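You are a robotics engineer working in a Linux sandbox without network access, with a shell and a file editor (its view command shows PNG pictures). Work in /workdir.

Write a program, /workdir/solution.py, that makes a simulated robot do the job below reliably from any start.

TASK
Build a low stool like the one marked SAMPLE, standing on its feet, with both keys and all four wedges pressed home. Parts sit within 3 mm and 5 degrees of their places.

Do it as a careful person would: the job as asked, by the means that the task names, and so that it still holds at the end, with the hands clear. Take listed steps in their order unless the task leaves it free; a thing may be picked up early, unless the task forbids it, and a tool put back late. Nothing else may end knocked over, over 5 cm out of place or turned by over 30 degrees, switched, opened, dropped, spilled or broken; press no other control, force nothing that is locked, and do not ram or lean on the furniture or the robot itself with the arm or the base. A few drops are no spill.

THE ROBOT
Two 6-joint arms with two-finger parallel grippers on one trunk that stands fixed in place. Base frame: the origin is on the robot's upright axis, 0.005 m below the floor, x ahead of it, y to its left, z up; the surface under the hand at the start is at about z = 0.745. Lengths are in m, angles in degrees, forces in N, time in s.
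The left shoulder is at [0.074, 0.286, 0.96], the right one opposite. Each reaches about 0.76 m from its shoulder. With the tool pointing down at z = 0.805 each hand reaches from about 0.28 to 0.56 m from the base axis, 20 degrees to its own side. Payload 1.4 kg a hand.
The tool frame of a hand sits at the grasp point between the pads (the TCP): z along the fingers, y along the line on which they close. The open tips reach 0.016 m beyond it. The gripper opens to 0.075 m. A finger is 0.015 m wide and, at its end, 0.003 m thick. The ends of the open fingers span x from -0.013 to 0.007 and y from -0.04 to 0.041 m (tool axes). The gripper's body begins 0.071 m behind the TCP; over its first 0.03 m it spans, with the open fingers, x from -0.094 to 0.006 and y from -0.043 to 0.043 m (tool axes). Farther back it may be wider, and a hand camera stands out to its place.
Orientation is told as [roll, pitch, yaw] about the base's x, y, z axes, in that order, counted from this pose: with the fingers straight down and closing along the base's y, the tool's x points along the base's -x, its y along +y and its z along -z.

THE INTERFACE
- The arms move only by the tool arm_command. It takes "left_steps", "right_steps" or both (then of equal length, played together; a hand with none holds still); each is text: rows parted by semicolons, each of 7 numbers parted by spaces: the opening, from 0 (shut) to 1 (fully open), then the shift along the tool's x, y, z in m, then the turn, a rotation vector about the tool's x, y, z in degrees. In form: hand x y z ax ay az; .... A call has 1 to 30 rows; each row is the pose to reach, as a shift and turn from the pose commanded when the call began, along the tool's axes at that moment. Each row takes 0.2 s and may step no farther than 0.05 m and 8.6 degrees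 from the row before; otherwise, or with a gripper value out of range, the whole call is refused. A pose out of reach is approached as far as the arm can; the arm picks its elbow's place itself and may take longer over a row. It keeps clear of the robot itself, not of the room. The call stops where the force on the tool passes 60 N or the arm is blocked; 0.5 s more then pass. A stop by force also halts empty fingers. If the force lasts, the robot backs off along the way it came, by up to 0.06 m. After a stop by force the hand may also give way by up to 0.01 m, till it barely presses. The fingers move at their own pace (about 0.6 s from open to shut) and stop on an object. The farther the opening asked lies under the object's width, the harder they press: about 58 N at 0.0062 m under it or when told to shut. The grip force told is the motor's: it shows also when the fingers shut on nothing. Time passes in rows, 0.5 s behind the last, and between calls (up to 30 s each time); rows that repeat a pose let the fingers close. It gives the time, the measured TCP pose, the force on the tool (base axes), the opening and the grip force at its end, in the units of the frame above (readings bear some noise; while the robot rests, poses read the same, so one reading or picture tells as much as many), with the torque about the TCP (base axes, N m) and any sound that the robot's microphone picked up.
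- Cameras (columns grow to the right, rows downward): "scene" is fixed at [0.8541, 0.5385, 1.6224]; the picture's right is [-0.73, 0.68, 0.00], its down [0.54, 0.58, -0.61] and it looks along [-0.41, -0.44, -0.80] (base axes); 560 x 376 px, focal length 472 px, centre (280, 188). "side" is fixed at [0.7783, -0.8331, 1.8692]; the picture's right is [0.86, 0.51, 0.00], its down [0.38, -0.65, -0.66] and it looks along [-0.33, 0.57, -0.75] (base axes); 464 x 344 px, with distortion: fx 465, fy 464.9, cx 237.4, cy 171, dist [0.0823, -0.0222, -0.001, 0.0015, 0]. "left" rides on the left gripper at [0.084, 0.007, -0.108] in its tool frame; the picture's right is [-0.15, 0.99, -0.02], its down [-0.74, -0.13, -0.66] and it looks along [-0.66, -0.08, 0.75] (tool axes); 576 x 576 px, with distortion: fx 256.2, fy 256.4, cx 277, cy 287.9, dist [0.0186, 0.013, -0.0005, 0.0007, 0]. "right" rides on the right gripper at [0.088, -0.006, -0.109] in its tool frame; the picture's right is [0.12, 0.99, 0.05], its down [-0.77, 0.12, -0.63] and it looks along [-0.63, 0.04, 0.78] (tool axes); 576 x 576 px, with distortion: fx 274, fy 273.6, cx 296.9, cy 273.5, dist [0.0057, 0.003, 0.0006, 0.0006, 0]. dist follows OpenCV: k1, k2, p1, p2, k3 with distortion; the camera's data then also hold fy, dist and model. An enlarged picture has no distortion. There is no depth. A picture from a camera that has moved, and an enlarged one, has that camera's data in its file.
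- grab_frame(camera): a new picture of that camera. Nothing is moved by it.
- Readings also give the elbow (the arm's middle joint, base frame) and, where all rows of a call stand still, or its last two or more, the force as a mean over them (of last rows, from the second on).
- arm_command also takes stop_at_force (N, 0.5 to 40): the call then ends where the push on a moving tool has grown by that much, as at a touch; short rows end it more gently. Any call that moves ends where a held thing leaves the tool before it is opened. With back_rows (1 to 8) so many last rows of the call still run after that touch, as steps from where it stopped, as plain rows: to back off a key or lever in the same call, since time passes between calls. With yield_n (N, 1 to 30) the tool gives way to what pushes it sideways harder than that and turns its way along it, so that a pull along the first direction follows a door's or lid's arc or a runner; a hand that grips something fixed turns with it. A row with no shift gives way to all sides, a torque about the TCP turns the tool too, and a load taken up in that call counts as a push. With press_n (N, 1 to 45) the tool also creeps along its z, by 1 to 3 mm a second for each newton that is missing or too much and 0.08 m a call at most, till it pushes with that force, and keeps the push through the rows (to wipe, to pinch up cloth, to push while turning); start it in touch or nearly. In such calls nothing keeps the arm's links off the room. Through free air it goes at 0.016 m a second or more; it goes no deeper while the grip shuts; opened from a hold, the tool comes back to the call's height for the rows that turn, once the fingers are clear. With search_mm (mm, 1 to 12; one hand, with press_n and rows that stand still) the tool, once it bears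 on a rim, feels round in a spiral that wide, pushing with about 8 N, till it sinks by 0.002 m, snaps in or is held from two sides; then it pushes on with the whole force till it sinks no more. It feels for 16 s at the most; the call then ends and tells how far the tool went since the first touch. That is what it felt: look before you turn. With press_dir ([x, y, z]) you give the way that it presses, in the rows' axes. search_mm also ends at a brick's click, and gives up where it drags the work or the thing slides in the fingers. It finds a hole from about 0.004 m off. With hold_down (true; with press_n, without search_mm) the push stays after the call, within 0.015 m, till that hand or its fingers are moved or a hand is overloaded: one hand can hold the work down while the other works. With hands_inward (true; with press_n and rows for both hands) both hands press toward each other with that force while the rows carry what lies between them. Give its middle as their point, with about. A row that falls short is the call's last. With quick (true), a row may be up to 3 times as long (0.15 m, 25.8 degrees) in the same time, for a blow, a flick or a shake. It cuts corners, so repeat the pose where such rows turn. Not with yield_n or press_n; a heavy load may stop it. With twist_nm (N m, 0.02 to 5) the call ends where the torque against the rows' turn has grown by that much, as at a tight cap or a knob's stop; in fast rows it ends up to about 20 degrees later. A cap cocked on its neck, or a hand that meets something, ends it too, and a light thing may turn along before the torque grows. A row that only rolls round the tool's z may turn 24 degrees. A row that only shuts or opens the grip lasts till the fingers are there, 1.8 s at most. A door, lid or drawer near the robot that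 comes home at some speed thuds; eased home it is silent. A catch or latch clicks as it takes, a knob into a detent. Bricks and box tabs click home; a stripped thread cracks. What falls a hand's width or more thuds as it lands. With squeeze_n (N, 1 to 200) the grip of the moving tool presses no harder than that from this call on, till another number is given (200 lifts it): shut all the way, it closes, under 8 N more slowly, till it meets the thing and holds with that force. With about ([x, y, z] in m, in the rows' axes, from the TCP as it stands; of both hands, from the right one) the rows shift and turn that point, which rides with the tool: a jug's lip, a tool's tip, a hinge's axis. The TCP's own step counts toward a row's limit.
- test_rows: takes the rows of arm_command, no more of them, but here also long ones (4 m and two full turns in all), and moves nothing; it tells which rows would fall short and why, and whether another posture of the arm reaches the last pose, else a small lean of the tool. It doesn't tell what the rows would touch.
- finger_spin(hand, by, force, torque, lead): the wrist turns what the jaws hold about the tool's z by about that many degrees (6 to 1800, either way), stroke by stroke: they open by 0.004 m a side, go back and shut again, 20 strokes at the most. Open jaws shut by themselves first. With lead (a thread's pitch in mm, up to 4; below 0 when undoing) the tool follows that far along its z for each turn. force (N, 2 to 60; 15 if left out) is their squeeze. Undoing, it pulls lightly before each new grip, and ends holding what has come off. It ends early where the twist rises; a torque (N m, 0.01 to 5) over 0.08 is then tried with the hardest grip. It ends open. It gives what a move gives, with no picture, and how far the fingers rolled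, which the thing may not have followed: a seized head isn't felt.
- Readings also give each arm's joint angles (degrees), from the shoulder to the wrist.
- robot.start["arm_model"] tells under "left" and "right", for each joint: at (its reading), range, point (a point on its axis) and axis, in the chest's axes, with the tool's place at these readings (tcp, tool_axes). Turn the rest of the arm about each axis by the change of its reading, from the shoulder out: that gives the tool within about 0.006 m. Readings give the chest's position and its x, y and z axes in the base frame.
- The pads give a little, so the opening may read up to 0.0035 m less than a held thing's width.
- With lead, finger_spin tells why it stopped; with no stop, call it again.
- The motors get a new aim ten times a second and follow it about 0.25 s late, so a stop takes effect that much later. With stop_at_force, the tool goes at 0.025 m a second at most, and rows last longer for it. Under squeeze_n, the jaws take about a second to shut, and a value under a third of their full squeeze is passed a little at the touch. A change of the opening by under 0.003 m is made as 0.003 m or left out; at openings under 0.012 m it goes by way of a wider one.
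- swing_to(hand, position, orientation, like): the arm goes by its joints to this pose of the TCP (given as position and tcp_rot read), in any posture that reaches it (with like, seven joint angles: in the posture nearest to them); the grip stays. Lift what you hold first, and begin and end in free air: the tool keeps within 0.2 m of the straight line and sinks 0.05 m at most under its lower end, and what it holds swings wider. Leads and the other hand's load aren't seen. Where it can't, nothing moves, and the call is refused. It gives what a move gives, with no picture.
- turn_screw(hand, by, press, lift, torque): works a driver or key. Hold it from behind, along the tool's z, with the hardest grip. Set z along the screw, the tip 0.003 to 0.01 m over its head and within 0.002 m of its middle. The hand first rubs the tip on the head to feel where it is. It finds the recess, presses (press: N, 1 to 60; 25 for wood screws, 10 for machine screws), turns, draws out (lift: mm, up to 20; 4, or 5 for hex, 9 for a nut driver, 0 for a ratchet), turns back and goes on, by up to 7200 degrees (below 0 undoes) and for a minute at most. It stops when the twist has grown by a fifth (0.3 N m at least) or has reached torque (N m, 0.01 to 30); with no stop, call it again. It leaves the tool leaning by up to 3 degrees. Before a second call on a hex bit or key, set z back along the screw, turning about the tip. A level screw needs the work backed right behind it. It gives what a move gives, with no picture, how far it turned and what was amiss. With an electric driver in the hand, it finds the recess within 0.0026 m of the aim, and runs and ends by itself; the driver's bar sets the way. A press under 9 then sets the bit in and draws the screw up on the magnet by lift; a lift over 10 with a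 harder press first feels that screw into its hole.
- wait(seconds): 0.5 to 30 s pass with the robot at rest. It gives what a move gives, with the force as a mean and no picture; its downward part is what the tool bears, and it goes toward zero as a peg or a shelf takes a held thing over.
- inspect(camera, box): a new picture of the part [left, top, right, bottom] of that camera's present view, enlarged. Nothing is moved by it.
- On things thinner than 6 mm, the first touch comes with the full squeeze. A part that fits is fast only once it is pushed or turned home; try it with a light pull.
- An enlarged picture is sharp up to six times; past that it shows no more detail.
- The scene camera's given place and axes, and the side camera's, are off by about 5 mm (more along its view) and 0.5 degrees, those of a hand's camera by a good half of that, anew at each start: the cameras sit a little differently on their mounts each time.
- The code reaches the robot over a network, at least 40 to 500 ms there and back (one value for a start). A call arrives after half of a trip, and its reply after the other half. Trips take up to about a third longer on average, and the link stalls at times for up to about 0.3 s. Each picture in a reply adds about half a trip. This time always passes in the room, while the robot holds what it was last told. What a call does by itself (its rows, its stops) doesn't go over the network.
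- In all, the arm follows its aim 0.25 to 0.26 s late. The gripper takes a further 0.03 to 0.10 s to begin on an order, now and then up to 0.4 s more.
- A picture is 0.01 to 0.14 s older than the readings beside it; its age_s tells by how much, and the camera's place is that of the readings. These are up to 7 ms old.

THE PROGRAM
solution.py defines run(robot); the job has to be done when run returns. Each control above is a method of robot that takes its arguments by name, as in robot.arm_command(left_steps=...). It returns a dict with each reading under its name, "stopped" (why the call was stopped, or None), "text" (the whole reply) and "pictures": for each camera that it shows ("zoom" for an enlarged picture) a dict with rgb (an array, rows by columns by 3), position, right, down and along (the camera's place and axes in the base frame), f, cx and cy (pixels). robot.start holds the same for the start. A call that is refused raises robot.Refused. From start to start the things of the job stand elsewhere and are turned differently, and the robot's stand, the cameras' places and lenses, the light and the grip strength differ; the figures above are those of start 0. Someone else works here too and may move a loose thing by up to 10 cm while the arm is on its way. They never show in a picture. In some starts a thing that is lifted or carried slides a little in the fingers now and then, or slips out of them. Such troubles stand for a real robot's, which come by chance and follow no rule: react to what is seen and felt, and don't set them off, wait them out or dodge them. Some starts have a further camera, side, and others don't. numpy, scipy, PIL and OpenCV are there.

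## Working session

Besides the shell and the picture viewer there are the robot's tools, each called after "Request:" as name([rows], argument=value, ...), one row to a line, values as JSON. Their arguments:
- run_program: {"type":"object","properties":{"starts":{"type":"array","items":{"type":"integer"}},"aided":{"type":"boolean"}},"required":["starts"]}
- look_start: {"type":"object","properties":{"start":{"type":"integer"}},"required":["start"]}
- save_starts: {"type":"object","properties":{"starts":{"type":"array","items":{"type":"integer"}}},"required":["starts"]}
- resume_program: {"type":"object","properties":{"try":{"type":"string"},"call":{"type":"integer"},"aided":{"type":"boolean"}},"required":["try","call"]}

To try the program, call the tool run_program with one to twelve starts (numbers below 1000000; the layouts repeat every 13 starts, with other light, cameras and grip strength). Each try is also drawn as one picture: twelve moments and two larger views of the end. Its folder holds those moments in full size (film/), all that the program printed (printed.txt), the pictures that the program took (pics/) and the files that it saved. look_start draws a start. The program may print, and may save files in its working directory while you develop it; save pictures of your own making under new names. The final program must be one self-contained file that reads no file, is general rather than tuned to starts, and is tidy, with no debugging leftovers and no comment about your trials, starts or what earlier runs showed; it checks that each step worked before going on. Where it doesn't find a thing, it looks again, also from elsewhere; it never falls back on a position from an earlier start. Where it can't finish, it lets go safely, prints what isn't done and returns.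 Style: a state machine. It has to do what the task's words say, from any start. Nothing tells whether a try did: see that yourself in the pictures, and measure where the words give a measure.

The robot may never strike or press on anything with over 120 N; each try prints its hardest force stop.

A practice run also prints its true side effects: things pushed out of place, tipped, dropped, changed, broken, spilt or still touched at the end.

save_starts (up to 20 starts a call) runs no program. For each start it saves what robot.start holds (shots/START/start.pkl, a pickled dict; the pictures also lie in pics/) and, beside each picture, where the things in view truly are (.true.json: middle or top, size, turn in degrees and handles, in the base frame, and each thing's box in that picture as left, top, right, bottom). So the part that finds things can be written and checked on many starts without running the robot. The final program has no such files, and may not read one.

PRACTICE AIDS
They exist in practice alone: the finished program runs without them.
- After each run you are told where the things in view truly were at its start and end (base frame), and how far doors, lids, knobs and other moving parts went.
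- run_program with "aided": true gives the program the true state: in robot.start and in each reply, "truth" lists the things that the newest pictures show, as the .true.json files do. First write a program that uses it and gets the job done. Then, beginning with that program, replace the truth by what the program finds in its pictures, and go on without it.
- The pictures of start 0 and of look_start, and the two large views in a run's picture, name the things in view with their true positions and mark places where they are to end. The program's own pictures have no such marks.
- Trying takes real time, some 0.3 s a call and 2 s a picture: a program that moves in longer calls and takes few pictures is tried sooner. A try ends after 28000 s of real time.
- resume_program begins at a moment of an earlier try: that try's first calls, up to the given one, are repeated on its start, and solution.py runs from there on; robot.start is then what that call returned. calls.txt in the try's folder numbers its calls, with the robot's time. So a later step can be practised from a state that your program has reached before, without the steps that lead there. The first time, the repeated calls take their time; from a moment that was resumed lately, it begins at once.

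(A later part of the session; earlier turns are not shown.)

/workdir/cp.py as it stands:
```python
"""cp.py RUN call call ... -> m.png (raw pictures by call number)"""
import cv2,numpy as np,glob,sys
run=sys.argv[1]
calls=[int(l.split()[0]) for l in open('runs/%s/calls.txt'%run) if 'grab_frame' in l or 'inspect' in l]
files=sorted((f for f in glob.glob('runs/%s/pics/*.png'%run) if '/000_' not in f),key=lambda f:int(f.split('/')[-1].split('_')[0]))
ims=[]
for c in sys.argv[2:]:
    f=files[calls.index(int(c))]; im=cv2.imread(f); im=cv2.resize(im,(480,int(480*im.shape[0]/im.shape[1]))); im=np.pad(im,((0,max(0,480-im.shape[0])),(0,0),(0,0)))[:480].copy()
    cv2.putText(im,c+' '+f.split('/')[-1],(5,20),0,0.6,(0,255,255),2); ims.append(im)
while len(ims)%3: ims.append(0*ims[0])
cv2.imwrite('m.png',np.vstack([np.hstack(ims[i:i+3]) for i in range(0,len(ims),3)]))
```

View /workdir/runs/092_start98/film.png

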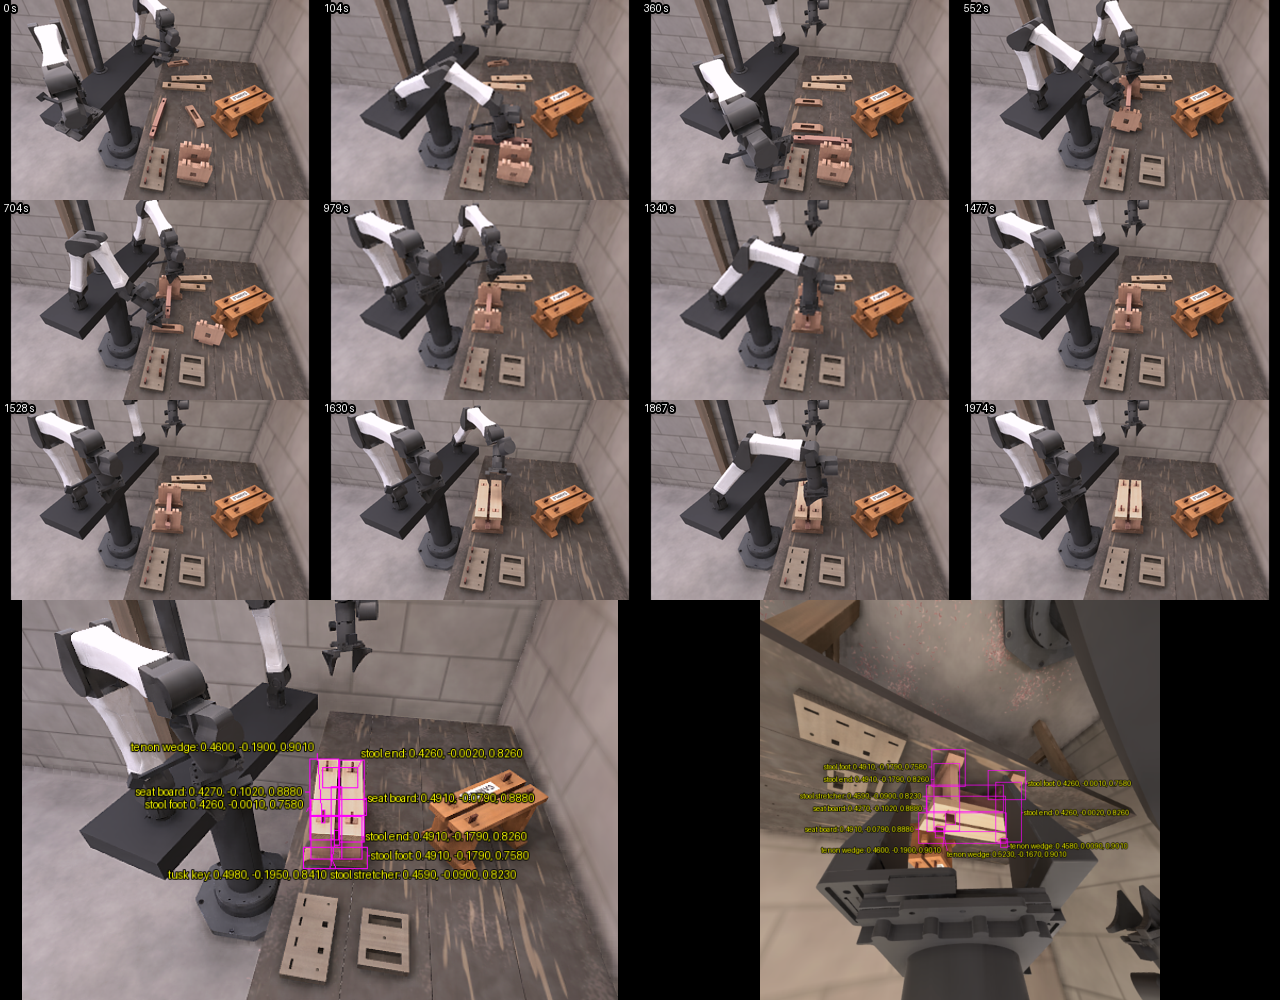

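View /workdir/runs/092_start97/film.png

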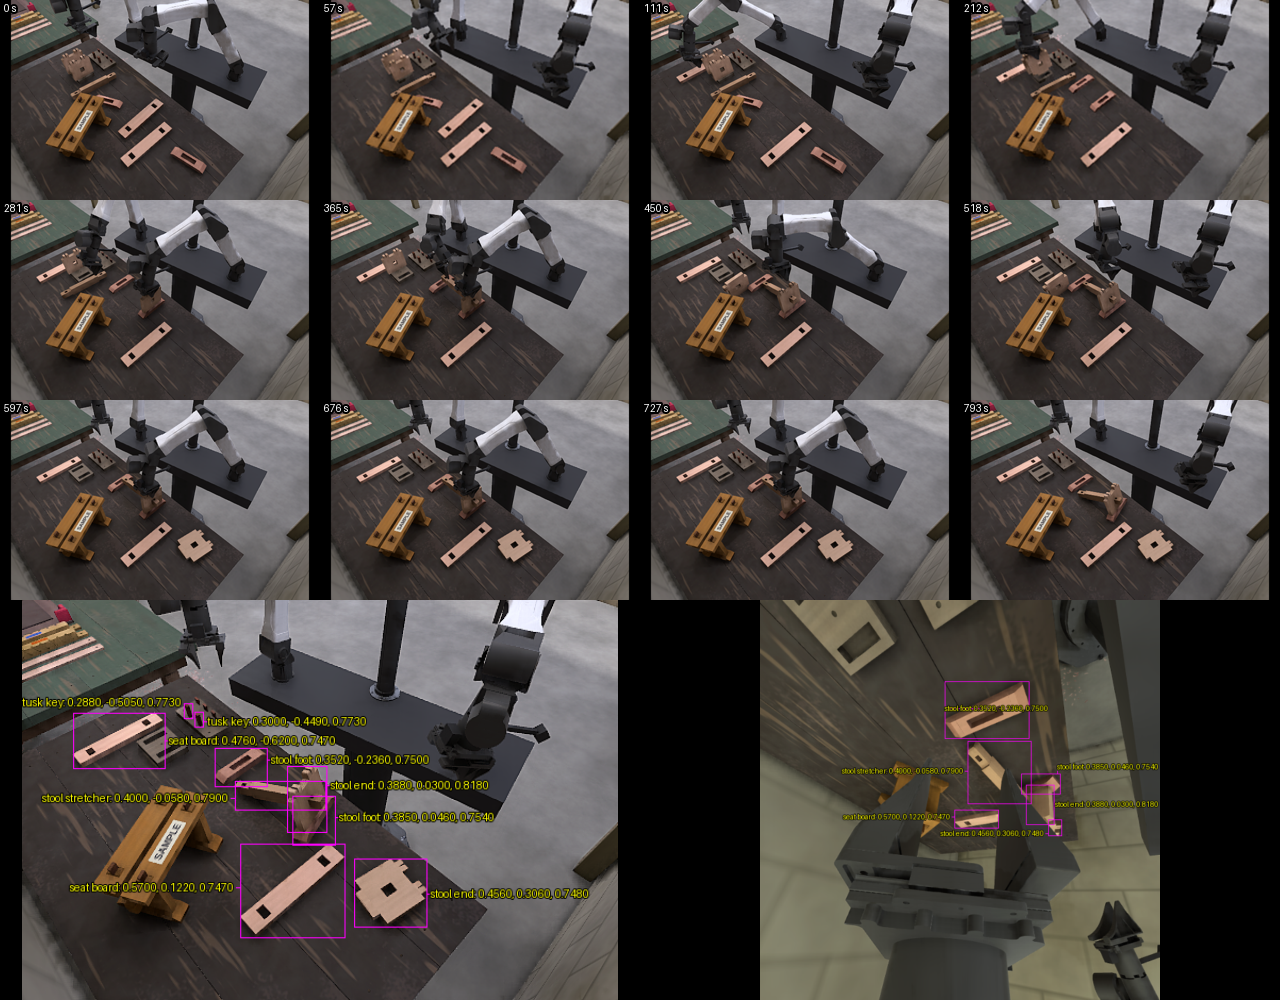

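View /workdir/runs/092_start90/film.png

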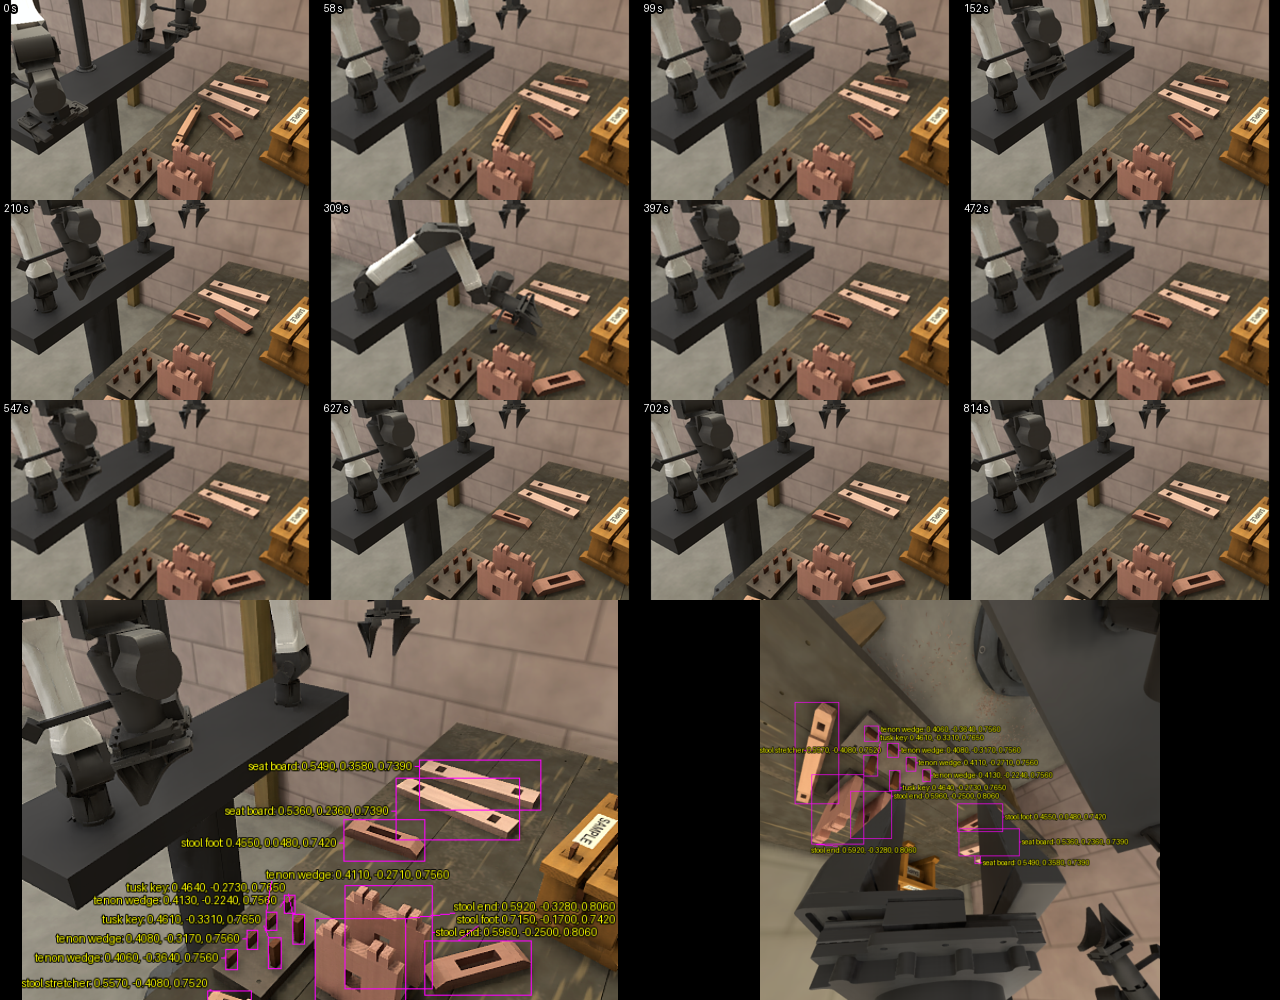

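```bash
cd /workdir && awk '$2>1000 && $2<1480' runs/092_start98/calls.txt | awk '{printf "%s:%d:%s ", $1,$2,substr($4,1,1)}' | fold -w 4000; echo; tail -30 runs/092_start98/calls.txt | awk '{printf "%s:%d:%s ", $1,$2,substr($4,1,1)}'; cat exp/debug.py; cat exp/inject.py; cat cases.txt
```

```text
562:1001:a 563:1002:g 564:1002:i 565:1003:i 566:1003:i 567:1004:i 568:1008:a 569:1011:a 570:1013:a 571:1014:a 572:1015:g 573:1015:i 574:1016:i 575:1017:i 576:1017:i 577:1022:a 578:1024:a 579:1026:a 580:1028:a 581:1028:g 582:1029:i 583:1029:i 584:1030:i 585:1030:i 586:1035:a 587:1037:a 588:1039:a 589:1041:a 590:1041:g 591:1042:i 592:1042:i 593:1043:i 594:1043:i 595:1048:a 596:1050:a 597:1052:a 598:1054:a 599:1054:g 600:1055:i 601:1055:i 602:1056:i 603:1056:i 604:1059:a 605:1060:g 606:1060:g 607:1065:a 608:1069:a 609:1070:g 610:1072:a 611:1073:g 612:1075:a 613:1077:a 614:1079:a 615:1080:g 616:1080:i 617:1081:i 618:1082:i 619:1082:g 620:1083:g 621:1087:a 622:1087:g 623:1088:i 624:1088:i 625:1089:i 626:1089:i 627:1095:a 628:1095:g 629:1096:i 630:1096:i 631:1097:i 632:1097:i 633:1101:a 634:1102:a 635:1108:a 636:1110:a 637:1112:a 638:1114:a 639:1114:g 640:1115:i 641:1116:i 642:1116:i 643:1117:i 644:1122:a 645:1124:a 646:1126:a 647:1128:a 648:1129:a 649:1131:a 650:1133:a 651:1134:a 652:1136:a 653:1138:a 654:1140:a 655:1142:a 656:1144:a 657:1144:g 658:1145:i 659:1146:i 660:1146:i 661:1147:i 662:1148:g 663:1149:g 664:1154:a 665:1155:g 666:1157:a 667:1159:a 668:1160:a 669:1162:a 670:1164:a 671:1166:a 672:1168:a 673:1170:a 674:1172:a 675:1174:a 676:1176:a 677:1179:a 678:1181:a 679:1183:a 680:1185:a 681:1187:a 682:1189:a 683:1191:a 684:1192:g 685:1192:i 686:1193:i 687:1193:i 688:1194:i 689:1199:a 690:1201:a 691:1204:a 692:1205:a 693:1206:g 694:1206:i 695:1207:i 696:1207:i 697:1208:i 698:1212:a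 699:1214:a 700:1217:a 701:1218:a 702:1219:g 703:1219:i 704:1220:i 705:1220:i 706:1221:i 707:1225:a 708:1228:a 709:1230:a 710:1231:a 711:1232:g 712:1232:i 713:1233:i 714:1234:i 715:1234:i 716:1239:a 717:1241:a 718:1243:a 719:1244:a 720:1245:g 721:1245:i 722:1246:i 723:1247:i 724:1247:i 725:1250:a 726:1252:a 727:1252:g 728:1255:a 729:1257:a 730:1264:a 731:1265:a 732:1268:a 733:1268:g 734:1269:i 735:1269:i 736:1270:i 737:1270:i 738:1273:g 739:1273:g 740:1278:a 741:1279:g 742:1281:a 743:1283:a 744:1285:a 745:1286:a 746:1288:a 747:1290:a 748:1292:a 749:1294:a 750:1296:a 751:1298:a 752:1300:a 753:1302:a 754:1304:a 755:1307:a 756:1310:a 757:1312:a 758:1315:a 759:1318:a 760:1320:a 761:1323:a 762:1325:a 763:1328:a 764:1331:a 765:1333:a 766:1335:a 767:1337:a 768:1338:g 769:1338:i 770:1339:i 771:1339:i 772:1340:i 773:1345:a 774:1347:a 775:1350:a 776:1351:a 777:1352:g 778:1352:i 779:1353:i 780:1353:i 781:1354:i 782:1358:a 783:1360:a 784:1362:a 785:1364:a 786:1364:g 787:1365:i 788:1365:i 789:1366:i 790:1367:i 791:1371:a 792:1373:a 793:1375:a 794:1377:a 795:1377:g 796:1378:i 797:1378:i 798:1379:i 799:1379:i 800:1384:a 801:1386:a 802:1388:a 803:1390:a 804:1390:g 805:1391:i 806:1391:i 807:1392:i 808:1392:i 809:1393:g 810:1393:i 811:1394:i 812:1395:i 813:1395:i 814:1399:a 815:1402:a 816:1404:a 817:1405:a 818:1406:g 819:1406:i 820:1407:i 821:1407:i 822:1408:i 823:1413:a 824:1415:a 825:1417:a 826:1419:a 827:1419:g 828:1420:i 829:1421:i 830:1421:i 831:1422:i 832:1426:a 833:1429:a 834:1431:a 835:1432:a 836:1433:g 837:1433:i 838:1434:i 839:1435:i 840:1435:i 841:1439:a 842:1439:g 843:1440:g 844:1445:a 845:1449:a 846:1449:g 847:1451:a 848:1452:g 849:1454:a 850:1457:a 851:1459:a 852:1461:a 853:1463:a 854:1465:a 855:1467:a 856:1469:a 857:1472:a 858:1472:g 859:1472:g 860:1477:a 861:1477:g 862:1478:g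 863:1478:g 864:1479:g 
1137:1923:a 1138:1925:a 1139:1926:a 1140:1928:a 1141:1929:a 1142:1931:a 1143:1933:a 1144:1935:a 1145:1937:a 1146:1939:a 1147:1941:a 1148:1943:a 1149:1943:g 1150:1944:i 1151:1944:i 1152:1945:i 1153:1946:g 1154:1947:g 1155:1952:a 1156:1956:a 1157:1956:g 1158:1957:i 1159:1957:i 1160:1958:i 1161:1965:a 1162:1968:a 1163:1968:g 1164:1969:i 1165:1969:i 1166:1974:a 

import pickle,time,copy
np.set_printoptions(precision=1,suppress=True,linewidth=190)
KIND={'stool foot':'foot','stool end':'end','stool stretcher':'stretcher','seat board':'board','tusk key':'key','tenon wedge':'wedge'}
import builtins
_log=[]
def print(*a,**k):
    if not _log: _log.append(open('log.txt','w',buffering=1))
    builtins.print(*a,**k,file=_log[0])
    if LOUD or (a and isinstance(a[0],str) and a[0].startswith(('!!','Not done','Done'))): builtins.print(*a,**k)
LOUD=False
class Spy:
    def __init__(s,robot): s._r=robot; s.start=robot.start; s.Refused=robot.Refused; s.truth=robot.start.get('truth'); s.n=0; s.t=0
    def __getattr__(s,k):
        if k.startswith('__'): raise AttributeError(k)
        def f(**kw):
            r=getattr(s._r,k)(**kw); s.n+=1
            if r.get('truth'): s.truth=r['truth']
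            if 'left_position' in r:
                with open('readings.txt','a') as f: f.write('%d %s rows %s '%(s.n,k,[(h[0],kw[h+'_steps'].count(';')+1) for h in HANDS if h+'_steps' in kw])+' '.join('%s p%s F%s w%.1f g%.0f'%(h[0],np.array(r[h+'_position'])*1000,np.array(r.get(h+'_mean force',r[h+'_ft_force'])),r[h+'_width']*1000,r[h+'_grasp_force']) for h in HANDS if h+'_steps' in kw)+'\n')
            if 'heard' in r['text'] and 'heard' not in r: print('KEYS',list(r))
            for l in r['text'].split('\n'):
                if not l.startswith(('time','left_','right_','chest','left joints','right joints','truth')) and 'left_position' in r and l.strip(): print('   >> [%d]'%s.n,l[:200])
            return r
        return f
class Debug:
    n=0; t0=time.time()
    def __gt__(s,o): return False
    def looked(s,hands,views,report,subjects):
        sc=hands.scene; robot=hands.rig.robot; out=[]
        for n in subjects:
            t='%s %.2f/%d'%(n.kind,*report.get(n,(0,0)))
            if robot.truth and n.shape:
                c=apply(n.world(),n.shape.middle*sc.scale); ts=[x for x in robot.truth if KIND.get(x['name'])==n.kind]
                if ts:
                    x=min(ts,key=lambda x:np.linalg.norm(x['centre']-c)); t+=' e%s z%s t%s'%((c-x['centre'])*1000,np.round(1000*(x['foot_top_z'][0]-s.z0),1),x.get('tilt'))
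            out.append(t)
        print('  look %d [%d] %s'%(s.n,robot.n,''.join(v.camera.kind[:2].replace('le','L').replace('ri','R').replace('sc','c').replace('si','s') for v in views)),' | '.join(out),s.inno,'  low:',rep({n:v for n,v in report.items() if v[0]<0.55 and v[1]>5 and n not in subjects}))
        show([np.pad(o,((0,576-o.shape[0]),(0,576-o.shape[1]),(0,0))) for o in (overlay(sc,v,1)[:576,:576] for v in views)],'look%03d.jpg'%s.n,min(3,len(views))); s.n+=1
    def moved(s,rig,node,a,b,after,how):
        sa,w=a[node]; sb=b.get(node,(0,0))[0]
        if sb>sa+0.04+1.5/w:
            D=inv(after[0][rig.scene.nodes.index(node)])@node.T
            print('   MOVED',node.kind,'in',node.parent.kind,'%.2f->%.2f/%d'%(sa,sb,w),D[:3,3]*1000,np.degrees(rotvec(D)),how)
    def plan(s,part,p):
        print(' PLAN',part.kind,p.arm.hand,'at',apply(p.grasp,PAD)*1000,'close','xyz'[np.abs(p.grasp[:3,1]).argmax()],'tilt',round(math.degrees(math.asin(np.clip(-p.grasp[2,0],-1,1)))),'to',p.way[-1][:3,3]*1000,round(yaw_of(p.way[-1])))
    def setback(s,job,e):
        import traceback
        print('!! [%d]'%job.rig.robot.n,str(e)[:90],[f.name for f in traceback.extract_tb(e.__traceback__)][1:4],[a.load.kind for a in job.rig.arms.values() if a.load])
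    def final(s,job):
        for sl in job.slots: print('   final',sl.kind,job.offset(sl.part,job.home(sl))*1000,np.degrees(rotvec(inv(job.home(sl))@sl.part.world())),sl.pushes,sl.driven)
    def state(s,job,state):
        robot=job.rig.robot
        print('STATE',state.__name__,'call',robot.n,'real %.0f cpu %.0f'%(time.time()-s.t0,time.process_time()),'scale %.3f floor %.1f'%(job.scene.scale,job.rig.floor()*1000))
        if state.__name__ in ('next_step','recover','search'): dump(job,state.__name__,'state_%03d.pkl'%robot.n)
def dump(job,name,path):
    class P(pickle.Pickler):
        def persistent_id(s,o):
            if isinstance(o,Spy): return ('robot',)
            for k,v in SHAPES.items():
                if o is v: return ('shape',k)
            if isinstance(o,type) and globals().get(o.__name__) is o and o.__module__==Job.__module__: return ('class',o.__name__)
        def reducer_override(s,o):
            if type(o).__module__==Job.__module__ and not isinstance(o,type):
                if isinstance(o,tuple): return type(o),tuple(o)
                return object.__new__,(type(o),),o.__dict__
            return NotImplemented
    r=job.rig.robot
    start={k:v for k,v in r.start.items()}
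    with open(path,'wb') as f: P(f).dump((job,name,r.n,Debug.n if 0 else DEBUG.n,DEBUG.z0,start))
def load(path,robot):
    class U(pickle.Unpickler):
        def persistent_load(s,p): return robot if p[0]=='robot' else SHAPES[p[1]] if p[0]=='shape' else globals()[p[1]]
    job,name,robot.n,DEBUG.n,DEBUG.z0,robot.start=U(open(path,'rb')).load()
    for n in job.scene.nodes:
        if 'slot' in n.__dict__: n.unknowns=n.__dict__.pop('slot')
    for sl in job.slots:
        sl.__dict__.setdefault('limit',0.0)
    for p in job.parts:
        if p.parent is job.rig.bench and tilt_of(p.T)>45: p.T=plainest(p.kind,job.scene.scale,p.T)
    return job,getattr(job,name)
DEBUG=Debug()
_fit=Rig.fit
def fit(self,views,*a,**k):
    sc=self.scene; v0=sc.values.copy(); P=sc.cov.copy(); cams={n:self.cameras[n].world() for n in HANDS}
    r=_fit(self,views,*a,**k); DEBUG.inno=''
    for n,arm in self.arms.items():
        if any(v.camera is arm.camera for v in views):
            H=np.zeros((6,len(P))); H[:,arm.tool.unknowns]=arm.tool.basis
            d=H@(sc.values-v0); DEBUG.inno+=' %s:chi%.0f/%.1fmm'%(n[0],d@np.linalg.solve(H@P@H.T,d),1000*np.linalg.norm(d[:3]))
    return r
Rig.fit=fit
RESUME=None
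_run=run
def run(robot):
    robot=Spy(robot); DEBUG.z0=robot.truth[0]['foot_top_z'][0] if robot.truth else 0.74
    if robot.truth and not RESUME: DEBUG.z0=[t for t in robot.truth if t['name']=='seat board'][0]['foot_top_z'][0]; print('true floor',DEBUG.z0,'scale',[t for t in robot.truth if t['name']=='seat board'][0]['size'][0]/.28)
    try:
        if RESUME:
            now=dict(robot.start)
            def miss(p):
                job,_=load(p,robot); return sum(np.abs(a.q-np.delete(np.array(now[h+'_joint angles']),2)).sum() for h,a in job.rig.arms.items())
            job,state=load(min(RESUME.split(),key=miss),robot); job.run(state)
        else: _run(robot)
    except Exception as e:
        import traceback; print(traceback.format_exc())
        print('!! CRASH [%d]'%robot.n,repr(e),[f.name for f in traceback.extract_tb(e.__traceback__)][2:])


import fcntl,inspect as _ins
def _pop():
    with open('/workdir/cases.txt','r+') as f:
        fcntl.flock(f,fcntl.LOCK_EX); L=f.read().split('\n'); f.seek(0); f.truncate(); f.write('\n'.join(L[1:])); return L[0]
CASES=[]; JOB=[]
_play=Rig.play
def play(self,plans,hold=0,**o):
    job=JOB[0] if JOB else None
    if job and CASES and job.carrier() in plans and len(plans)==1:
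        arm=job.carrier(); slot,where,frac=CASES[0]; names=[f.function for f in _ins.stack(0)]
        ns=job.next_slot()
        ok=job.slots.index(ns)==slot and ns.kind==arm.load.kind and {'lift':'fetch' in names and 'glide' in names,'travel':'carry' in names and 'travel' in names,'lineup':'line_up' in names,'stop':'bring' in names and 'line_up' not in names}[where]
        if ok:
            CASES.pop(0); rows=plans[arm]; _play(self,{arm:rows[:max(1,int(len(rows)*frac))]},0)
            print('!! INJECT',slot,arm.load.kind,where,frac,'height %.0f'%(1000*(heights(self.scene.solid(arm.load,arm.load.world()[None]))[0]-self.floor())),'[%d]'%self.robot.n)
            if where!='stop':
                arm.grip=(arm.gripped+0.004)/FULL_OPENING; _play(self,{arm:[(arm.aim,arm.lean)]},4)
                arm.grip=0; _play(self,{arm:[(arm.aim,arm.lean)]},4)
            arm.aim=arm.q
            raise Setback('injected')
    return _play(self,plans,hold,**o)
Rig.play=play
_next=Job.next_step
def next_step(self):
    if not JOB:
        JOB.append(self); line=_pop(); print('!! CASE',line)
        for c in line.split(';'):
            a,b,f=c.split(); CASES.append((int(a),b,float(f)))
        JOB.append(CASES[-1][0])
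    st=_next(self)
    if not CASES and st.__name__=='fetch_part' and self.slots.index(self.next_slot())>max(JOB[1],4*(JOB[1]>1)):
        print('!! recovered [%d]'%self.rig.robot.n); return None
    return st
Job.next_step=next_step
```

```bash
cd /workdir && python3 cp.py 092_start98 733 737 772 781 790 799 808 813 822 831 840 839 && cat src/f_rig.py
```

```text
# ----------------------------------------------------------------------------
# The robot as a whole: looking, and moving without touching what it shouldn't
# ----------------------------------------------------------------------------


TOUCH = 10.0  # an upward force beyond what the joints' friction makes up
MOST_LEAD = 15.0  # degrees by which a command may lead a joint before the wrist gives out


class Setback(Exception):
    """A step didn't go as planned, perhaps because a thing has moved; the job takes stock and tries again."""

    def __init__(self, text, thing=None):
        super().__init__(text)
        self.thing = thing


class NoWay(Setback):
    """An arm can't get to a pose without touching something, and hasn't moved."""


def straight(arm, A, B, step):
    """Joint angles along the straight way from one tool pose to another, or None if it leaves the reach."""
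    count = int(max(distance(A, B), angle_between(A, B) * 0.004) / step) + 1
    poses = np.array([blend(A, B, t) for t in np.arange(1, count + 1) / count])
    return inverse(arm.hand, poses) if arm.leeway(poses).min() > -3 else None


def between(start, goal, step=0.015):
    """Evenly spaced joint angles from start to goal."""
    span = np.abs(goal - start) @ np.radians([0.55, 0.5, 0.4, 0.3, 0.25, 0.15])
    return np.linspace(start, goal, int(span / step) + 2)[1:]


def displaced(arm, q, shift):
    """Joint angles that shift the tool, leaning it outward if its reach calls for that."""
    frames = joint_frames(arm.hand, q)
    axis = np.cross(unit((frames[-1, :3, 3] - frames[0, :3, 3]) * (1, 1, 0)), Z)
    for tilt in (0, 15, 30, 45):
        moved = pose(frames[-1, :3, 3] + shift, rot(axis, tilt) @ frames[-1, :3, :3])
        if arm.leeway(moved) > 2:
            return inverse(arm.hand, moved)
    return q


class Rig:
    def __init__(self, robot):
        self.robot = robot
        self.scene = Scene(0.96, 0.03)
        self.bench = self.scene.add(Node("bench", None, pose((0, 0, 0.74))), (0.001, 0.001, 10), 0.001)
        self.arms = {hand: Arm(robot, self.scene, hand) for hand in HANDS}
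        self.cameras = {hand: arm.camera for hand, arm in self.arms.items()}
        for name, data in robot.start["pictures"].items():
            if name not in HANDS:
                self.cameras[name] = self.scene.add(Node(name, None, camera_pose(data)), (5, 5, 8), 0.5)
        self.fixed_cameras = [name for name in self.cameras if name not in HANDS]
        self.trunk = Solid(trunk_shape(), 1.0, np.eye(4))
        self.random = np.random.default_rng(1)
        self.heard = ""

    def free_arms(self):
        return [arm for arm in self.arms.values() if arm.load is None]

    # -- looking -------------------------------------------------------------

    def picture(self, name, point=None, span=0.1):
        """A view from a camera; with a point, enlarged to show a span around it."""
        if point is None:
            data = self.robot.grab_frame(camera=name)["pictures"][name]
        else:
            lens = self.robot.start["pictures"][name]
            size = np.array(lens["rgb"].shape[1::-1])
            x, y, depth = apply(inv(self.cameras[name].world()), point)
            depth = max(depth, 0.03)
            half = size / 2 * np.clip(span * lens["f"] / depth / size.min(), 1 / 6, 0.95)
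            pixel = lens["cx"] + lens["f"] * x / depth, lens["cy"] + lens["f"] * y / depth
            middle = np.clip(pixel, half, size - half)
            corners = [int(v) for v in (*(middle - half), *(middle + half))]
            data = self.robot.inspect(camera=name, box=corners)["pictures"]["zoom"]
        if name in self.arms:
            self.arms[name].sense_picture(data)
        return View(data, self.cameras[name])

    def sees(self, name, point, span):
        """Whether a camera has a view of what lies round a point, with no arm in the way."""
        view = View(self.robot.start["pictures"][name], self.cameras[name])
        around = point + span / 5 * np.vstack([np.eye(3), -np.eye(3)])
        local = apply(inv(view.camera.world()), around)
        pixels = view.project(local)
        unhidden = self.scene.cast(view, pixels)[0] > local[:, 2] - span / 2
        return np.sum(view.inside(pixels, 5) & (local[:, 2] > 0.03) & unhidden) >= 2

    def vantages(self, point, span, count):
        """Free hands with poses above all things, from which they see round a point in directions far apart."""
        things, around = self.things(), point + span / 5 * np.vstack([np.eye(3), -np.eye(3)[:2], np.zeros(3)])
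        options, chosen = [], []

        def share_seen(eye, solids):
            depths = [shape.cast(apply(inv(T), eye) / size, (around - eye) @ T[:3, :3] / size)[0]
                      for shape, size, T in solids]
            return np.mean(np.min(depths, axis=0) > 0.95)

        def merit(option):
            return option[0] + min([np.linalg.norm(option[3] - other[3]) for other in chosen] + [0.8])

        for arm in self.free_arms():
            draws = self.random.uniform((-0.3, -0.3, -180, -20), (0.3, 0.3, 180, 70), (1500, 4))
            tools = np.array([tool_pose((*point[:2] + (x, y), self.floor() + 0.22), *turn) for x, y, *turn in draws])
            for T in tools[arm.leeway(tools) > 8]:
                camera, q = T @ arm.camera.T, inverse(arm.hand, T)
                sight = point - camera[:3, 3]
                if unit(sight) @ camera[:3, 2] > 0.8 and self.room(arm, [q], FULL_OPENING, things)[0] > 0.015:
                    own = [body._replace(T=body.T[0]) for body, _ in arm.hand_bodies(T[None], FULL_OPENING)]
                    worth = share_seen(camera[:3, 3], things + own) - np.linalg.norm(sight)
                    options.append((worth, arm, T, unit(sight)))
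        while options and len(chosen) < count:
            chosen.append(max(options, key=merit))
        return [(arm, T) for _, arm, T, _ in chosen]

    def fit(self, views, suspects=(), loosen=None):
        """Fit the scene to some views; a suspect is taken to have moved only if that clearly suits them better."""
        scene = self.scene
        before, prior = scene.snapshot(), scene.cov.copy()
        held = {arm.load: arm.load.T for arm in self.arms.values() if arm.load in suspects}

        def shoved(node):
            scene.restore(before)
            scene.cov = prior.copy()
            loosen(node)

        def slid_down(node):
            scene.reset(node, node.parent, held[node], (1, 0.4, 1), (0.3, 1.2, 0.3), node.parent.T)
            scene.loosen(node, (0, 0, 4), 0, WORLD)
            return scene.seek(views, node)

        def swivelled(node):
            loosen(node)
            return scene.seek(views, node)

        report = scene.fit(views)
        for node, suppose in [*itertools.product(suspects, [shoved]), *itertools.product(held, [slid_down, swivelled])]:
            share, weight = report.get(node, (1, 0))
            if share < 0.93:
                after, cov = scene.snapshot(), scene.cov.copy()
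                step = suppose(node)
                wider = scene.cov.copy()
                other = scene.fit(views, step)
                if DEBUG: DEBUG.moved(self,node,report,other,after,suppose.__name__)
                if other.get(node, (0, 0))[0] > share + 0.04 + 1.5 / weight:
                    report, prior = other, wider
                else:
                    scene.restore(after)
                    scene.cov = cov
        for arm in self.arms.values():
            arm.locate(arm.q)
        return report

    # -- room ----------------------------------------------------------------

    def floor(self):
        return self.bench.T[2, 3]

    def things(self, without=()):
        """The solids of all things that no hand carries, but for some."""
        away = set(without) | {arm.tool for arm in self.arms.values()}
        return [self.scene.solid(node) for node in self.scene.nodes
                if node.shape is not None and node.stuff != "robot" and away.isdisjoint(node.chain())]

    def carried(self, arm):
        """The solids that ride with a hand, in its tool's axes."""
        return [self.scene.solid(node, inv(arm.tool.T) @ node.world()) for node in self.scene.nodes
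                if node.tracked and arm.tool in node.chain()]

    def partner(self, arm):
        """The solids of the other arm and of what it carries."""
        other = self.arms["left" if arm.hand == "right" else "right"]
        loads = [Solid(shape, size, other.tool.T @ T) for shape, size, T in self.carried(other)]
        return other.solids(other.joints(), other.width) + loads

    def busy(self):
        """The solids of an arm that holds something while the other is free."""
        return self.partner(*self.free_arms()) if len(self.free_arms()) == 1 else []

    def room(self, arm, path, opening, obstacles, carried=(), limit=0.02):
        """The gap between an arm and the obstacles, the bench and the trunk at each of some joint angles."""
        result = np.full(len(path), limit)
        for body, extra in arm.bodies(path, opening, carried):
            others = obstacles if body.shape is arm.links[0].shape else obstacles + [self.trunk]
            gaps = np.minimum(clearances(body, others, limit + extra), heights(body) - self.floor())
            result = np.minimum(result, gaps - extra)
        return result

    def route(self, arm, goal):
        """Joint angles that lead an arm freely to a goal, or None."""
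        hand, start = arm.hand, arm.joints()
        obstacles, carried = self.things() + self.partner(arm), self.carried(arm)
        opening = arm.gripped if arm.load else max(arm.width, arm.grip * FULL_OPENING)
        ends = [forward(hand, q) for q in (start, goal)]
        at_ends = self.room(arm, [start, goal], opening, obstacles, carried, 0.03)
        if at_ends[1] < -0.003:
            return None

        def needed(T, margin):
            """Near its ends, a route needs no more room than there is at them."""
            return min(margin, *(gap - 0.002 + 0.15 * distance(T, end) for gap, end in zip(at_ends, ends))) - 1e-6

        def is_free(a, b, margin):
            path = between(a, b)
            for part in (path[2::5], path):
                need = [needed(forward(hand, q), margin) for q in part]
                if len(part) and np.any(self.room(arm, part, opening, obstacles, carried, margin) < need):
                    return False
            return True

        for margin in (0.025, 0.012):
            for level in min(T[2, 3] for T in ends) + np.array([0, 0.04, 0.08, 0.12, 0.17, 0.22, 0.28]):
                stops = [displaced(arm, q, (level - T[2, 3]) * Z)
                         for q, T in zip((start, goal), ends) if level > T[2, 3]]
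                legs = sorted(itertools.pairwise([start, *stops, goal]), key=lambda leg: -np.abs(leg[1] - leg[0]).sum())
                if all(is_free(a, b, margin) for a, b in legs):
                    return stops + [goal]
            shifts = self.random.normal((0, 0, 0.07), (0.06, 0.06, 0.05), (24, 3))
            exits = [[far for far in (displaced(arm, q, shift) for shift in shifts) if is_free(q, far, margin)] or [q]
                     for q in (start, goal)]
            for attempt in range(50):
                first, last = (self.random.choice(options) for options in exits)
                detour = self.random.normal((0, -20, 5, 0, 0, 0), (15, 15, 20, 20, 10, 30))
                middle = (first + last) / 2 + (attempt > 20) * detour
                if leeway(middle) > 8 and is_free(first, middle, margin) and is_free(middle, last, margin):
                    return [first, middle, last, goal]
        return None

    # -- moving --------------------------------------------------------------

    def sense(self, reply):
        self.heard += str(reply.get("heard", ""))
        for arm in self.arms.values():
            arm.sense(reply)

    def play(self, plans, hold=0):
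        """Send each arm's rows, then hold the last ones; a stop on the way is a setback."""
        count = max(map(len, plans.values())) + hold
        for first in range(0, count, 30):
            span = range(first, min(first + 30, count))
            parts = {arm: [rows[min(i, len(rows) - 1)] for i in span] for arm, rows in plans.items()}
            reply = self.robot.arm_command(**{arm.hand + "_steps": arm.text(rows) for arm, rows in parts.items()})
            self.sense(reply)
            for arm, rows in parts.items():
                arm.aim, arm.lean = (arm.q, 0 * arm.lean) if reply["stopped"] else rows[-1]
            if reply["stopped"]:
                raise Setback(reply["stopped"])

    def travel(self, arm, T):
        """Take a tool through free air to a pose."""
        goal, arm.way_out = inverse(arm.hand, T), None
        stops = self.route(arm, goal) if arm.leeway(T) > -1 else None
        if stops is None:
            raise NoWay("no free way for the %s arm" % arm.hand)
        self.play({arm: arm.rows([q for stop in stops for q in (stop, stop)])}, 2)
        arm.trim(0.8)

    def line(self, arm, poses, step, leads=()):
        """Rows that take a tool straight through some poses."""
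        legs = [straight(arm, A, B, step) for A, B in zip([arm.tool.T, *poses], poses)]
        if any(leg is None for leg in legs):
            raise Setback("a pose is beyond the %s arm's reach" % arm.hand)
        leads = itertools.pairwise([arm.lead, *(leads or np.zeros((len(legs), 6)))])
        leads = [np.linspace(*pair, len(leg) + 1)[1:] for pair, leg in zip(leads, legs)]
        return arm.rows(np.vstack(legs), np.vstack(leads))

    def glide(self, arm, *poses, step=0.012, leads=()):
        self.play({arm: self.line(arm, poses, step, leads)}, 2)

    def glide_both(self, goals, step):
        """Move both tools straight to their poses, each with a lead, arriving together."""
        plans = {arm: self.line(arm, [T], step, [lead]) for arm, (T, lead) in goals.items()}
        count = max(map(len, plans.values()))
        self.play({arm: [rows[i * len(rows) // count] for i in range(count)] for arm, rows in plans.items()}, 2)

    def settle(self, arm, T, tolerance, points=None, tries=4):
        """In free air, repeat a move till the tool, or what it brings to some points, is within a tolerance."""
        points = np.atleast_2d(T[:3, 3] if points is None else points)
        for attempt in range(tries):
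            if arm.force[2] > TOUCH:
                raise Setback("the %s hand bears on something" % arm.hand)
            arm.trim(1 / (attempt + 1.6))
            miss = np.linalg.norm(apply(arm.tool.T @ inv(T), points) - points, axis=1).max()
            if miss < tolerance and angle_between(arm.tool.T, T) < 0.8:
                return
            self.glide(arm, T)

    def sink(self, arm, point, level, limit, way=-Z):
        """Bear down in steps, to a height of the tool or up to a force; return the height asked for and the force."""
        start, idle = arm.tool.T, arm.force[2]
        asked, force, rise = start[2, 3], 0.0, 0.0
        for _ in range(40):
            left = arm.tool.T[2, 3] + force / FLEX - level
            if force > limit or left < 0.0005:
                break
            asked -= np.clip(0.3 * left, 0.001, 0.004)
            T, lead = arm.bearing(lifted(start, asked - start[2, 3]), (force + 0.7 * max(rise, 0)) * way, point)
            self.glide(arm, T, step=0.002, leads=[lead])
            rise = max(arm.force[2] - idle, 0.0) - force
            force += rise
            if DEBUG: print('      sink left %.1f force %s'%(1000*(arm.tool.T[2, 3]+force/FLEX-level),arm.force),'side',(arm.tool.T-start)[:2,3]*1000)
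        return asked, force

    def press(self, arm, point, forces=(15, 25, 33, 40, 46, 52)):
        """Push straight down with one force after the other till something has snapped home; tell whether it has."""
        start = arm.tool.T
        for force in forces:
            lead = arm.yielding(-force * Z, point)
            if "snap" in self.heard or arm.force[2] > max(forces) or np.abs(lead).max() > MOST_LEAD:
                break
            self.glide(arm, lifted(start, arm.tool.T[2, 3] - start[2, 3]), step=0.002, leads=[lead])
            if DEBUG: print('      press %d force %s'%(force,arm.force),'moved',(arm.tool.T-start)[:3,3]*1000,'lead',lead)
        return "snap" in self.heard

    def relax(self, *arms):
        """Take the load off some tools without moving them."""
        for rebound in (0.35, 0.0):
            aims = {arm: np.linspace(arm.aim, arm.q + rebound * (arm.q - arm.aim), 5)[1:] for arm in arms}
            self.play({arm: [(aim, 0 * arm.lean) for aim in aims[arm]] for arm in arms}, 2)
        for arm in arms:
            arm.lead = np.zeros(6)

    def set_grip(self, arm, opening, hold=3):
        arm.grip = min(1.0, opening / FULL_OPENING)
        self.play({arm: [(arm.aim, arm.lean)]}, hold)
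```

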